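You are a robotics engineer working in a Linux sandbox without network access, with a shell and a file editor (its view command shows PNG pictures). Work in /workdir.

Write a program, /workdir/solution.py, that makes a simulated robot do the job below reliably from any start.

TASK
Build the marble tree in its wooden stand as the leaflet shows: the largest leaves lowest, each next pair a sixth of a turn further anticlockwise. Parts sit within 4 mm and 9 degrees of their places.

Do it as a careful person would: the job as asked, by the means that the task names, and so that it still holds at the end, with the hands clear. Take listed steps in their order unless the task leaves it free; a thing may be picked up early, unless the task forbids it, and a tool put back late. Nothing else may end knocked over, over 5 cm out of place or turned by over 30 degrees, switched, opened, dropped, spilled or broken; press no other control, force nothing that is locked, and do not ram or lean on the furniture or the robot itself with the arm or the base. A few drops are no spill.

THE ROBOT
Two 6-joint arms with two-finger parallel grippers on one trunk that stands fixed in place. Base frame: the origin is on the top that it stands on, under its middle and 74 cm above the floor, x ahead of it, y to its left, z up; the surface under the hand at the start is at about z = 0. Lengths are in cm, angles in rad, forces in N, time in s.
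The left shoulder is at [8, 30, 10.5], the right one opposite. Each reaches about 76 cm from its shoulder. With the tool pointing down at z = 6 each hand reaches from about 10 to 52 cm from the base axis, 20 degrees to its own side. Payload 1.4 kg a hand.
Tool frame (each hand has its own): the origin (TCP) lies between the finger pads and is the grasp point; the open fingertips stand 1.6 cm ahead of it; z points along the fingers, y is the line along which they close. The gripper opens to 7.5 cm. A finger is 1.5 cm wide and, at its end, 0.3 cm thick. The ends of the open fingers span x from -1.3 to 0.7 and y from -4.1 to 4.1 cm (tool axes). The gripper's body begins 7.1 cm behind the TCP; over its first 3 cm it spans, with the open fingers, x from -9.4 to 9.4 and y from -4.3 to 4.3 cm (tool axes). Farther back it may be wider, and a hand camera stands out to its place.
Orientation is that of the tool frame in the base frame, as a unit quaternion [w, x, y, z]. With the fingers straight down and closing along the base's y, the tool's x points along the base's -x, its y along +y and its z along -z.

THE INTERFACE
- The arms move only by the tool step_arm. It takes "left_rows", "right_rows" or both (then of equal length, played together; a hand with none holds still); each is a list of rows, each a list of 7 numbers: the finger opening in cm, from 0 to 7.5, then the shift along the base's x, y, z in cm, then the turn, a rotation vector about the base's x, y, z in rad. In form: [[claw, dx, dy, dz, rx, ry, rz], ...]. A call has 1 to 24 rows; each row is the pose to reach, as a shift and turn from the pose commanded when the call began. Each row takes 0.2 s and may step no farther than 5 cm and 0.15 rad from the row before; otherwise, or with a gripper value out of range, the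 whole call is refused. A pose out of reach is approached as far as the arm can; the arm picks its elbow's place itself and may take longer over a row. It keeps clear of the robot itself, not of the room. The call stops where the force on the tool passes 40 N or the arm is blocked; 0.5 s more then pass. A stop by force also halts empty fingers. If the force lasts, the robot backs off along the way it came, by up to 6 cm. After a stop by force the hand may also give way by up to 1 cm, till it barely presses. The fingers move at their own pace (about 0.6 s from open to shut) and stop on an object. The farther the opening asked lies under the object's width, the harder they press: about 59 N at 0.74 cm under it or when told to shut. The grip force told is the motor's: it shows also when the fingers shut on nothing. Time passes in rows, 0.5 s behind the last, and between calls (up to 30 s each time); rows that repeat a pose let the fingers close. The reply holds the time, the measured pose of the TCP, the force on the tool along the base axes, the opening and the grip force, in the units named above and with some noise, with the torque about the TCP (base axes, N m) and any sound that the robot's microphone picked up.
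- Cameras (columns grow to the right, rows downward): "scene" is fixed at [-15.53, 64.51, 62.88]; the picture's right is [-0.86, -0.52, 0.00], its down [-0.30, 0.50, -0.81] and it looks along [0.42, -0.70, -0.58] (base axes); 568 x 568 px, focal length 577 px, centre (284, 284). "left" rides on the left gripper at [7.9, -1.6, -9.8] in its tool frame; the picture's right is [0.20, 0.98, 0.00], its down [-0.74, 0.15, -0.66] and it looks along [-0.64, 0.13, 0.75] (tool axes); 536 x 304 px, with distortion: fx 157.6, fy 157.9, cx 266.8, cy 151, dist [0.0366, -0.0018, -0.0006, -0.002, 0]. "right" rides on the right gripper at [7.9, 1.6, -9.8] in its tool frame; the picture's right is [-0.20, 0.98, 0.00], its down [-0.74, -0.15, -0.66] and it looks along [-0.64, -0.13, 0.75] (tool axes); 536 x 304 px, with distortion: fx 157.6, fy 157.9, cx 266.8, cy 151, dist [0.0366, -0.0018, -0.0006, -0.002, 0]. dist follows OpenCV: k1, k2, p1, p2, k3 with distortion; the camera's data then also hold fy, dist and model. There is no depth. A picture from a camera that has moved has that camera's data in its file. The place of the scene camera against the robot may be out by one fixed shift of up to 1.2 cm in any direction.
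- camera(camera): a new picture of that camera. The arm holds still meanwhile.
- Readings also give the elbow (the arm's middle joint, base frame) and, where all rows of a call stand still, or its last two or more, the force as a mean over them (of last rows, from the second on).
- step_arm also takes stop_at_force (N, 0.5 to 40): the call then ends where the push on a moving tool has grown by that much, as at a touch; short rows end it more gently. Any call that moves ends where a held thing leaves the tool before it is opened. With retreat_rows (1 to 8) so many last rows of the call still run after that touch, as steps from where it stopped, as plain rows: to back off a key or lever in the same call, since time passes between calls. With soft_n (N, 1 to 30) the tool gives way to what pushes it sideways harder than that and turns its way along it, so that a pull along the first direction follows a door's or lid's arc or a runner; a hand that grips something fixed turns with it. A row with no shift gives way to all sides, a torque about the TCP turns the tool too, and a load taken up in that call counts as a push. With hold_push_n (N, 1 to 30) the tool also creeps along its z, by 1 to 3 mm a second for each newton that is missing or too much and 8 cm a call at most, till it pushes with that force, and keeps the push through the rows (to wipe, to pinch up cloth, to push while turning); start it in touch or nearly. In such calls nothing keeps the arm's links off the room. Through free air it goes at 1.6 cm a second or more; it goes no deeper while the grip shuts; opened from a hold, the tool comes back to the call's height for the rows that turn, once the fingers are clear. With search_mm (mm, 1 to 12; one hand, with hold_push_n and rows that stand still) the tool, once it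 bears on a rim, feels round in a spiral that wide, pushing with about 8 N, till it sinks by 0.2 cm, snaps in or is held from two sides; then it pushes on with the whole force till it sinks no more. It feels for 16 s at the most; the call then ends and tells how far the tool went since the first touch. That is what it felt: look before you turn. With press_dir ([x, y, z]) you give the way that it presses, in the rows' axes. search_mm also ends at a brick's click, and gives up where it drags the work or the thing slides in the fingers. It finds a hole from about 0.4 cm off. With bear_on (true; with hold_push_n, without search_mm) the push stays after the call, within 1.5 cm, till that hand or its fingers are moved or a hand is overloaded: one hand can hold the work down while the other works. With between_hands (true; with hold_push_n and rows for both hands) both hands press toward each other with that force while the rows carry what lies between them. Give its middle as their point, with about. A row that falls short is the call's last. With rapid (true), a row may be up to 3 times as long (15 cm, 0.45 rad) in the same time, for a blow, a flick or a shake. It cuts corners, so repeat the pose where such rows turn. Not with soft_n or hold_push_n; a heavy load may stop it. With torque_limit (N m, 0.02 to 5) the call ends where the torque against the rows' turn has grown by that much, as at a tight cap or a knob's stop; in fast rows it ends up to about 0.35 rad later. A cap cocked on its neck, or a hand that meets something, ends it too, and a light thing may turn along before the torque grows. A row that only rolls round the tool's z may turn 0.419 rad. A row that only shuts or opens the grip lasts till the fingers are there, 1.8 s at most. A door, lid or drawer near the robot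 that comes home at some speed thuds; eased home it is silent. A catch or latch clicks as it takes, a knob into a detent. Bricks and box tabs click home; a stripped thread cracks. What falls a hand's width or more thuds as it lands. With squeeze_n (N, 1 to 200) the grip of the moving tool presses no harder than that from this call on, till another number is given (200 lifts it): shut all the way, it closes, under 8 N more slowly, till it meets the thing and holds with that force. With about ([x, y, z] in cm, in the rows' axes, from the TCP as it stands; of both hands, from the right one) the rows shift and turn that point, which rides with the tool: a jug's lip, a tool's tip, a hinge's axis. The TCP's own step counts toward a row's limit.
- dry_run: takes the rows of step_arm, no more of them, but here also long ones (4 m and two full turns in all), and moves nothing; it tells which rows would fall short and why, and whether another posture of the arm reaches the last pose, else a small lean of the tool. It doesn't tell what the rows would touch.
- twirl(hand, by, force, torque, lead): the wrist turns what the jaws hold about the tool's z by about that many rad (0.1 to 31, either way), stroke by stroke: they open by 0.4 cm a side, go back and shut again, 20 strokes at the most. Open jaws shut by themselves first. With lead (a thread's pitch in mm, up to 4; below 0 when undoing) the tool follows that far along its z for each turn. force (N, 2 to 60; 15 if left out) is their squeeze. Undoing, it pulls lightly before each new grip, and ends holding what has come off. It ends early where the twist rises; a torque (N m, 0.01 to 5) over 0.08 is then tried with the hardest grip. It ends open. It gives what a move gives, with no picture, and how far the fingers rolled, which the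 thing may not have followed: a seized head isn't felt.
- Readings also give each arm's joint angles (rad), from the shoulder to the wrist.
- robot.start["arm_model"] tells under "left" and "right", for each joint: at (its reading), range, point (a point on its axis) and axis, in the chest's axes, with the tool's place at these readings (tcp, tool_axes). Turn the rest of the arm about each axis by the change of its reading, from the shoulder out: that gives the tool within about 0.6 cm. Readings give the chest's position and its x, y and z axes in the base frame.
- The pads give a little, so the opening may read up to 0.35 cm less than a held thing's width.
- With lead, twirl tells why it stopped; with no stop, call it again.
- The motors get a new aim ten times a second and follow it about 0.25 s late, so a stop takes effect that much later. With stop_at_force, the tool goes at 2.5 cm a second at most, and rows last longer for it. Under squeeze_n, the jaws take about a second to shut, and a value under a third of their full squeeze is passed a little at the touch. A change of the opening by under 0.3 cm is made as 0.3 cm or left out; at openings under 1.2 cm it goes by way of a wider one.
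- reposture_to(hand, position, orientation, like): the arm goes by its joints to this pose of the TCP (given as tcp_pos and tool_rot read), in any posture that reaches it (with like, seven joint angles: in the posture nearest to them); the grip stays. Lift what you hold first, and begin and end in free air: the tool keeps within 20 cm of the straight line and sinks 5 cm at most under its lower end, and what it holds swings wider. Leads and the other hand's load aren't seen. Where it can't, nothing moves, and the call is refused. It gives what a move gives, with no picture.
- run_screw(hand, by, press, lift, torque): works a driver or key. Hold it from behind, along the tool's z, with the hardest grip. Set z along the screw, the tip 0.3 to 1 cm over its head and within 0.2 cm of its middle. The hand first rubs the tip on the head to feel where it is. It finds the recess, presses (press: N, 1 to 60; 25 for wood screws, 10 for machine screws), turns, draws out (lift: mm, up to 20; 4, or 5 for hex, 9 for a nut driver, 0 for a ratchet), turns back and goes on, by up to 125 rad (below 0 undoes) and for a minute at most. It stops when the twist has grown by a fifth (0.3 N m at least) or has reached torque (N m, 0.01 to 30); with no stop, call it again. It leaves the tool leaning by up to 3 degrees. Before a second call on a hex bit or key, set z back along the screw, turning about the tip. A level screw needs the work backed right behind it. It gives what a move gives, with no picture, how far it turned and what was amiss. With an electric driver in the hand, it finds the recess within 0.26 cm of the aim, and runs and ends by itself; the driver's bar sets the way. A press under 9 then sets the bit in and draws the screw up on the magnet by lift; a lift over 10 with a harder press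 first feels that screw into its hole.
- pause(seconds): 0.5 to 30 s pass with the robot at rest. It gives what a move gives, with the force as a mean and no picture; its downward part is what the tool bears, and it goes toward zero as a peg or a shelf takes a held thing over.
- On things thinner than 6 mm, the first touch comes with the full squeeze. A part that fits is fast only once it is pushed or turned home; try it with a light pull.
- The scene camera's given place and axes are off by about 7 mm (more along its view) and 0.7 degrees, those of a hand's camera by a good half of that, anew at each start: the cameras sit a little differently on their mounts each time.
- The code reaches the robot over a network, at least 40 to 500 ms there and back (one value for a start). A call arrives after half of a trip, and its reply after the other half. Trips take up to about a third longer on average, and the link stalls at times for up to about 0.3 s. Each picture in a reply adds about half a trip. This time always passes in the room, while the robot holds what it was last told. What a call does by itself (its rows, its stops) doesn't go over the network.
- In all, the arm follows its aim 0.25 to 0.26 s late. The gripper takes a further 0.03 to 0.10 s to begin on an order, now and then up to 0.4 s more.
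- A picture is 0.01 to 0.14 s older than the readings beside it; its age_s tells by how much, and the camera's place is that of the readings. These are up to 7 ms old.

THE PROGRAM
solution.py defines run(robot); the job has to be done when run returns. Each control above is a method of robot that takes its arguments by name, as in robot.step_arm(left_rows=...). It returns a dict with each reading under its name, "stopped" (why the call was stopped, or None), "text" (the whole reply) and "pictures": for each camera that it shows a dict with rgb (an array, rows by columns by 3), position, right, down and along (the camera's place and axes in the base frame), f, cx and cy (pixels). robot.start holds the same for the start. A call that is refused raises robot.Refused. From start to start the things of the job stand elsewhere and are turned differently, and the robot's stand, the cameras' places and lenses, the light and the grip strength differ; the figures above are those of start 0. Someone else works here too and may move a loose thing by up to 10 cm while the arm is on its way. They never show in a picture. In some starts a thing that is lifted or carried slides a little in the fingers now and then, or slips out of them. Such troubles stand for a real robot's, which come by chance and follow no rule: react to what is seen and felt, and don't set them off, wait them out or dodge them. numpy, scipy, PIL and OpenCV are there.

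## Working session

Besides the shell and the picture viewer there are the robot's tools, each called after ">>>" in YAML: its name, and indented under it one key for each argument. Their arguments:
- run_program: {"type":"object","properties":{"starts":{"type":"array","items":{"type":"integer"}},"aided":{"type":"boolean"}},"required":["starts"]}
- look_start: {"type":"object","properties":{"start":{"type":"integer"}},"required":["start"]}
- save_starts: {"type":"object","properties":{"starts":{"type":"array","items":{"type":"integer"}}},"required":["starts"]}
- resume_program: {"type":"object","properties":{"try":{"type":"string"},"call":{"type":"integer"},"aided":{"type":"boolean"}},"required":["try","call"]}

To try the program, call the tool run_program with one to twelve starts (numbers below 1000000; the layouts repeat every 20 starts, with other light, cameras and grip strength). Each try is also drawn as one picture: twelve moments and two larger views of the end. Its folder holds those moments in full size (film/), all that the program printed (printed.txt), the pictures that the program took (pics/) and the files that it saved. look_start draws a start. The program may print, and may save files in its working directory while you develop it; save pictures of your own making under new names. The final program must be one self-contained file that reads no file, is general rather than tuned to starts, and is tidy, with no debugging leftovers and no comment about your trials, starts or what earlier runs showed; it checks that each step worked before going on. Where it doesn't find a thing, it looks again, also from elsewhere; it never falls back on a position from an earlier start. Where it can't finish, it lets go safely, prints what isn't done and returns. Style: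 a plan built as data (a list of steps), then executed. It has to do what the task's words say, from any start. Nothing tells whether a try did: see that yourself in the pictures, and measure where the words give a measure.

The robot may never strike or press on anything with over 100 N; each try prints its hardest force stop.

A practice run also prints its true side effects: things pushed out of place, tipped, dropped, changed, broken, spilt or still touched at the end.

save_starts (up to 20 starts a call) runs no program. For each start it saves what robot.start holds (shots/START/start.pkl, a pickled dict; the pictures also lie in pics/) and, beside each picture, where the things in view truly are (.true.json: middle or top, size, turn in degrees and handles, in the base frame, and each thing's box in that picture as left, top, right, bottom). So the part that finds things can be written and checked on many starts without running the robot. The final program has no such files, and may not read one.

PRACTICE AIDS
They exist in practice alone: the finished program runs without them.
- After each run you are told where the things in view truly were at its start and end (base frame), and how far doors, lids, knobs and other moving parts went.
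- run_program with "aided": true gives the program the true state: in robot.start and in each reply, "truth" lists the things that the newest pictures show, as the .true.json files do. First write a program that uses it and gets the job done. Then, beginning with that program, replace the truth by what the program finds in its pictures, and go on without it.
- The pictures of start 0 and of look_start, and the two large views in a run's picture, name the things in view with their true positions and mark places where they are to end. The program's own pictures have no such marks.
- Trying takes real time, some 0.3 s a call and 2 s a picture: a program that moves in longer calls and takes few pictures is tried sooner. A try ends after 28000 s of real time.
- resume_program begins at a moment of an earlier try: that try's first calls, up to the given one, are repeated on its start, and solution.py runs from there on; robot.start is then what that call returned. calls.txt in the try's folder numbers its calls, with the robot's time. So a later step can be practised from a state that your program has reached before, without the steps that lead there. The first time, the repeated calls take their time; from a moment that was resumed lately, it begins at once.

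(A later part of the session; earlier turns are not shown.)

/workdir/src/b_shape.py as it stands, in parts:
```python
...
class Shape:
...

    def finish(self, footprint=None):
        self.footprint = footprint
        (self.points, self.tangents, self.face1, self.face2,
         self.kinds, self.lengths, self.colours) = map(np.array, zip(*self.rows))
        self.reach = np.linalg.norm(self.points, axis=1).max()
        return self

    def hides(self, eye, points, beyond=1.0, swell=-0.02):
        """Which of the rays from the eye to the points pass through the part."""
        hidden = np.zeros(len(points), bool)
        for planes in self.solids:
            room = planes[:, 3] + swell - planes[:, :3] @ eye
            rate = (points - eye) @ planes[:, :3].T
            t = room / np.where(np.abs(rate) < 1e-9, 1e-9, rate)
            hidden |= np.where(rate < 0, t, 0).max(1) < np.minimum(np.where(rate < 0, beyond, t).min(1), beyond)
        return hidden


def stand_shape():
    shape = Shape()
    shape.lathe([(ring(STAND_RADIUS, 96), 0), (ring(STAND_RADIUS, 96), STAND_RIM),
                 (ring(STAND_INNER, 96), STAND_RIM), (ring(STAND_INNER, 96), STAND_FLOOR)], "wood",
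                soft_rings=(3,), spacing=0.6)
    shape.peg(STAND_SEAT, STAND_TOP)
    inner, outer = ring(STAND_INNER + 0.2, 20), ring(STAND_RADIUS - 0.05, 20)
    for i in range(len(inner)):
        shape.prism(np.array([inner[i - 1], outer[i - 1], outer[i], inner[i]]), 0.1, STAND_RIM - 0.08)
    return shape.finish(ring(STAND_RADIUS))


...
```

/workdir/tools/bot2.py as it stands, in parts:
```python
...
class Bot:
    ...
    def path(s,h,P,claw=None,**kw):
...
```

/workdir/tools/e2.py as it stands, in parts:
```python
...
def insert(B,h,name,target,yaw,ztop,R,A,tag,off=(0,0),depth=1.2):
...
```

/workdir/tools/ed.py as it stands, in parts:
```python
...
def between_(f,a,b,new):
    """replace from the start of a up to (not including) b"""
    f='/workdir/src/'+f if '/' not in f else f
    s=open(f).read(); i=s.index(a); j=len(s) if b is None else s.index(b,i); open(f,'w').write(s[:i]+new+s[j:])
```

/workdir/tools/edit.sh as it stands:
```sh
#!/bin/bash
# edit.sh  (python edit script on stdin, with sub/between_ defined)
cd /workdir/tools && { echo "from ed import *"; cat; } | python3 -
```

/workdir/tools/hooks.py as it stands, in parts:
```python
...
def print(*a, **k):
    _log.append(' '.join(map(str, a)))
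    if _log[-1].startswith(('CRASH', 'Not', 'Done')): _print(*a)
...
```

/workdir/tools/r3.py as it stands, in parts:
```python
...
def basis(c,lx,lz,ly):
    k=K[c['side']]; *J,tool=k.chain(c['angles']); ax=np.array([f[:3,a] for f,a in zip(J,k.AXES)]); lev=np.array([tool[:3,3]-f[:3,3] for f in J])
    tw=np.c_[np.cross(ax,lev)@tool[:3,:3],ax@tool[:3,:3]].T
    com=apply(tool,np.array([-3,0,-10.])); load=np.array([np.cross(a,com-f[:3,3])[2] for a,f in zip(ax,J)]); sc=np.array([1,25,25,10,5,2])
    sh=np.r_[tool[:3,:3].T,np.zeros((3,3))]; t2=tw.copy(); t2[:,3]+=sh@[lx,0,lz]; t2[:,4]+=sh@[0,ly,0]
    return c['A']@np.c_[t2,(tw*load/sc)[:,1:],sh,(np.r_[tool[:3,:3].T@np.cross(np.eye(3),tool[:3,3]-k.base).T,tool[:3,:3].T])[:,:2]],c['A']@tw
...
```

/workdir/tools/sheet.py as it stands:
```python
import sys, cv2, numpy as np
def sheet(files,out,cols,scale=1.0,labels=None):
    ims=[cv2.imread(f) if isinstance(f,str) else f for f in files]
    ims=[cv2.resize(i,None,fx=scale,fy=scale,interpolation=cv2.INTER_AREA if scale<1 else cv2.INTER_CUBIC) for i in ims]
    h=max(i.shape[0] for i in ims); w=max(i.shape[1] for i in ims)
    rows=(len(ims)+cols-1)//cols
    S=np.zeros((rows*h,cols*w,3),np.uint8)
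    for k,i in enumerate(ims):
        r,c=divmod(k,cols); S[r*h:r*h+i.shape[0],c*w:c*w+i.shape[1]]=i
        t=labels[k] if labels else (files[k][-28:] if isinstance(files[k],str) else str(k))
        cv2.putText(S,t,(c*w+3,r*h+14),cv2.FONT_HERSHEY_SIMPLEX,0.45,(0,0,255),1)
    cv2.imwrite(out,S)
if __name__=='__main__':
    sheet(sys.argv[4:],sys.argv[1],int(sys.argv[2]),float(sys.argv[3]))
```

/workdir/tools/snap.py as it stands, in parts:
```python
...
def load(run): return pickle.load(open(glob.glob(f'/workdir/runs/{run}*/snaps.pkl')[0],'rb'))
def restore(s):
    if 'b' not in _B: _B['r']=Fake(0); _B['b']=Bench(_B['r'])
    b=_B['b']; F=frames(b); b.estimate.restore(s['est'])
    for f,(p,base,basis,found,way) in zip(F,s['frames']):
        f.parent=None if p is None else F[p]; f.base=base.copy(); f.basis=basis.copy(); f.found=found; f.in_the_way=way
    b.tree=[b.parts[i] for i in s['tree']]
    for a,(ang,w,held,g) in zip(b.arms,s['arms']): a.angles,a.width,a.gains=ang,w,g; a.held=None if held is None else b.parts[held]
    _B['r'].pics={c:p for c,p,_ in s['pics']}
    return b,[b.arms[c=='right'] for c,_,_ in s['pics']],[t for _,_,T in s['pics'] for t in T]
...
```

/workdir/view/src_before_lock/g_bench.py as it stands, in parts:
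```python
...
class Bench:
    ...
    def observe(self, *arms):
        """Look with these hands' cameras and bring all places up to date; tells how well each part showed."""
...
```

View /workdir/view/a.png

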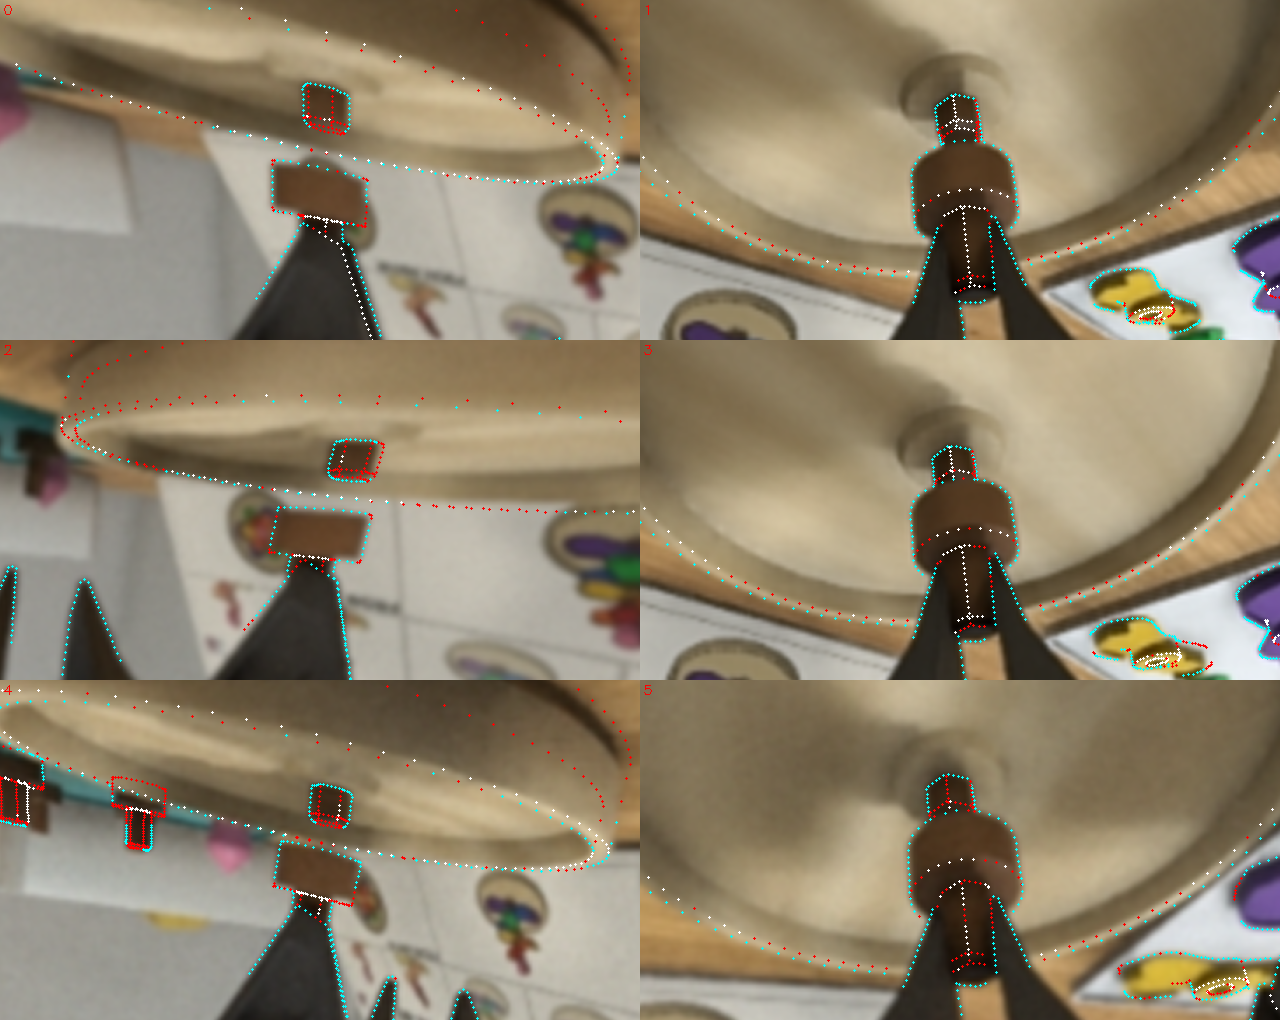

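```bash
cd /workdir && tools/edit.sh <<'E'
sub('/workdir/tools/snap.py',"    b.tree=[","""    n=0
    for f in [f for a in b.arms for f in (a.hand,*a.fingers,a.camera)]+b.parts: f.index=np.arange(f.basis.shape[1])+n; n+=len(f.index)
    b.tree=[""")
between_('b_shape.py','    def finish(self','def stand_shape','''    def finish(self, footprint=None):
        self.footprint = footprint
        (self.points, self.tangents, self.face1, self.face2,
         self.kinds, self.lengths, self.colours) = map(np.array, zip(*self.rows))
        self.reach = np.linalg.norm(self.points, axis=1).max()
        self.planes, self.starts = np.vstack(self.solids), np.cumsum([0] + [len(solid) for solid in self.solids[:-1]])
        return self

    def hides(self, eye, points, beyond=1.0, swell=-0.02):
        """Which of the rays from the eye to the points pass through the part."""
        room = self.planes[:, 3] + swell - self.planes[:, :3] @ eye
        rate = (points - eye) @ self.planes[:, :3].T
        t = room / np.where(np.abs(rate) < 1e-9, 1e-9, rate)
        enter = np.maximum.reduceat(np.where(rate < 0, t, 0), self.starts, axis=1)
        leave = np.minimum.reduceat(np.where(rate < 0, beyond, t), self.starts, axis=1)
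        return (enter < np.minimum(leave, beyond)).any(1)


''')
E
python3 - <<'E'
import sys; sys.path.insert(0,'tools')
from dev import *
from snap import *
ims=[cv2.imread(f'shots/{k}/pics/000_scene.png') for k in (0,5,14)]
ims=[cv2.resize(i,(400,400)) for i in ims]
a=np.hstack(ims)
S=load('019_start0'); row=[]
for i in (0,1):
    b,arms,T=restore(S[i]); b.observe(*arms); v=b.views[0]
    row.append(cv2.resize(np.clip(v.image,0,255).astype(np.uint8)[:,:,::-1],(600,340)))
cv2.imwrite('view/b.png',np.vstack([a,np.hstack(row)]))
E
```

```text
(no output)
```

View /workdir/view/b.png

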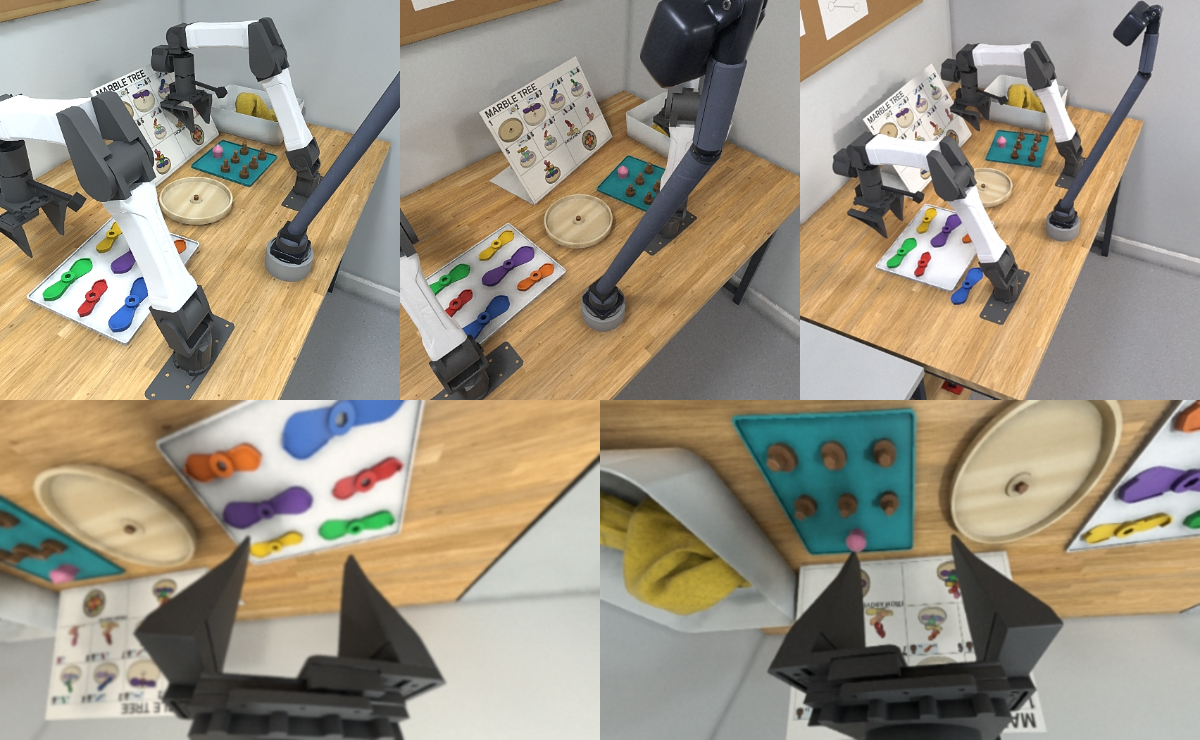

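```bash
cd /workdir && python3 - <<'E'
import json
for k in range(20):
    T={}
    for c in ('scene','left','right'):
        for t in json.load(open(f'shots/{k}/pics/000_{c}.true.json'))['things']:
            T[(t['name'],tuple(t['centre']))]=t
    o=[t for t in T.values() if not any(w in t['name'] for w in ('pair','trunk piece','bud','stand'))]
    if k==0: print(o)
    print(k,' | '.join(f"{t['name'][:10]} {[round(x) for x in t['centre'][:2]]} {round(t['yaw'])}" for t in o))
E
```

```text
[{'name': 'marble tree leaflet', 'centre': [52.1, -26.2, 13.3], 'size': [42.0, 19.3, 26.5], 'yaw': -90.0, 'tilt': 0, 'foot_top_z': [0.0, 26.5], 'box': [142, 63, 553, 315]}, {'name': 'trunk tray', 'centre': [29.7, -33.7, 0.5], 'size': [20.0, 20.0, 0.9], 'yaw': -91.0, 'tilt': 0, 'foot_top_z': [0.0, 0.9], 'box': [95, -9, 311, 119]}]
0 marble tre [52, -26] -90 | trunk tray [30, -34] -91
1 trunk tray [33, -34] -89 | leaf tray [30, 20] -92
2 trunk tray [31, -32] -100 | leaf tray [30, 21] -94
3 trunk tray [31, -37] -90 | marble tre [56, -23] -99
4 marble tre [55, -25] -87 | trunk tray [29, -35] -79
5 trunk tray [24, -39] -76 | shirt bask [32, -66] 180
6 trunk tray [28, -36] -89 | leaf tray [30, 19] -92
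7 trunk tray [29, -35] -82 | marble tre [56, -24] -92
8 trunk tray [30, -34] -102 | leaf tray [31, 21] -97
9 leaf tray [31, 25] -90 | trunk tray [29, -29] -101
10 trunk tray [28, -33] -90 | leaf tray [26, 21] -89
11 trunk tray [29, -34] -98 | leaf tray [30, 21] -95
12 trunk tray [33, -36] -93 | marble tre [57, -24] -92
13 trunk tray [30, -35] -95 | leaf tray [30, 20] -93
14 leaf tray [32, 21] -89 | trunk tray [29, -36] -80
15 trunk tray [30, -33] -98 | leaf tray [29, 21] -93
16 leaf tray [31, 30] -90 | trunk tray [30, -22] -90
17 marble tre [54, -30] -90 | trunk tray [30, -40] -97 | leaf tray [31, 15] -90
18 leaf tray [31, 30] -90 | trunk tray [31, -26] -96
19 trunk tray [30, -43] -82 | leaf tray [29, 10] -90
```

```bash
cd /workdir && python3 - <<'E'
import json,glob,pickle
seen={}
for f in glob.glob('shots/*/pics/*.true.json'):
    for t in json.load(open(f))['things']:
        if not any(w in t['name'] for w in ('pair','trunk','bud','stand','tray')): seen[(t['name'],f.split('/')[1])]=t
for f in glob.glob('runs/*/snaps.pkl'):
    for s in pickle.load(open(f,'rb')):
        for _,_,T in s['pics']:
            for t in T:
                if not any(w in t['name'] for w in ('pair','trunk','bud','stand','tray')): seen[(t['name'],f.split('/')[1].split('start')[1])]=t
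for k,t in sorted(seen.items()): print(k,t['centre'],t['size'],t['yaw'])
E
python3 - <<'E'
import cv2,numpy as np
ims=[cv2.resize(cv2.imread(f'/workdir/shots/{k}/pics/000_scene.png'),(400,400)) for k in (19,17,3)]
cv2.imwrite('/workdir/view/b.png',np.hstack(ims))
E
```

```text
('marble tree leaflet', '0') [52.1, -26.2, 13.3] [42.0, 19.3, 26.5] -90.0
('marble tree leaflet', '12') [57.3, -23.9, 13.3] [42.0, 19.3, 26.5] -92.0
('marble tree leaflet', '17') [54.5, -29.6, 13.3] [42.0, 19.3, 26.5] -90.0
('marble tree leaflet', '3') [56.4, -23.0, 13.3] [42.0, 19.3, 26.5] -99.0
('marble tree leaflet', '4') [55.0, -24.8, 13.3] [42.0, 19.3, 26.5] -87.0
('marble tree leaflet', '7') [56.5, -23.5, 13.3] [42.0, 19.3, 26.5] -92.0
('marble tree leaflet', '8') [58.7, -18.3, 13.3] [42.0, 19.3, 26.5] -89.0
('shirt basket', '5') [31.5, -65.5, 4.5] [30.0, 23.0, 9.0] 180.0
```

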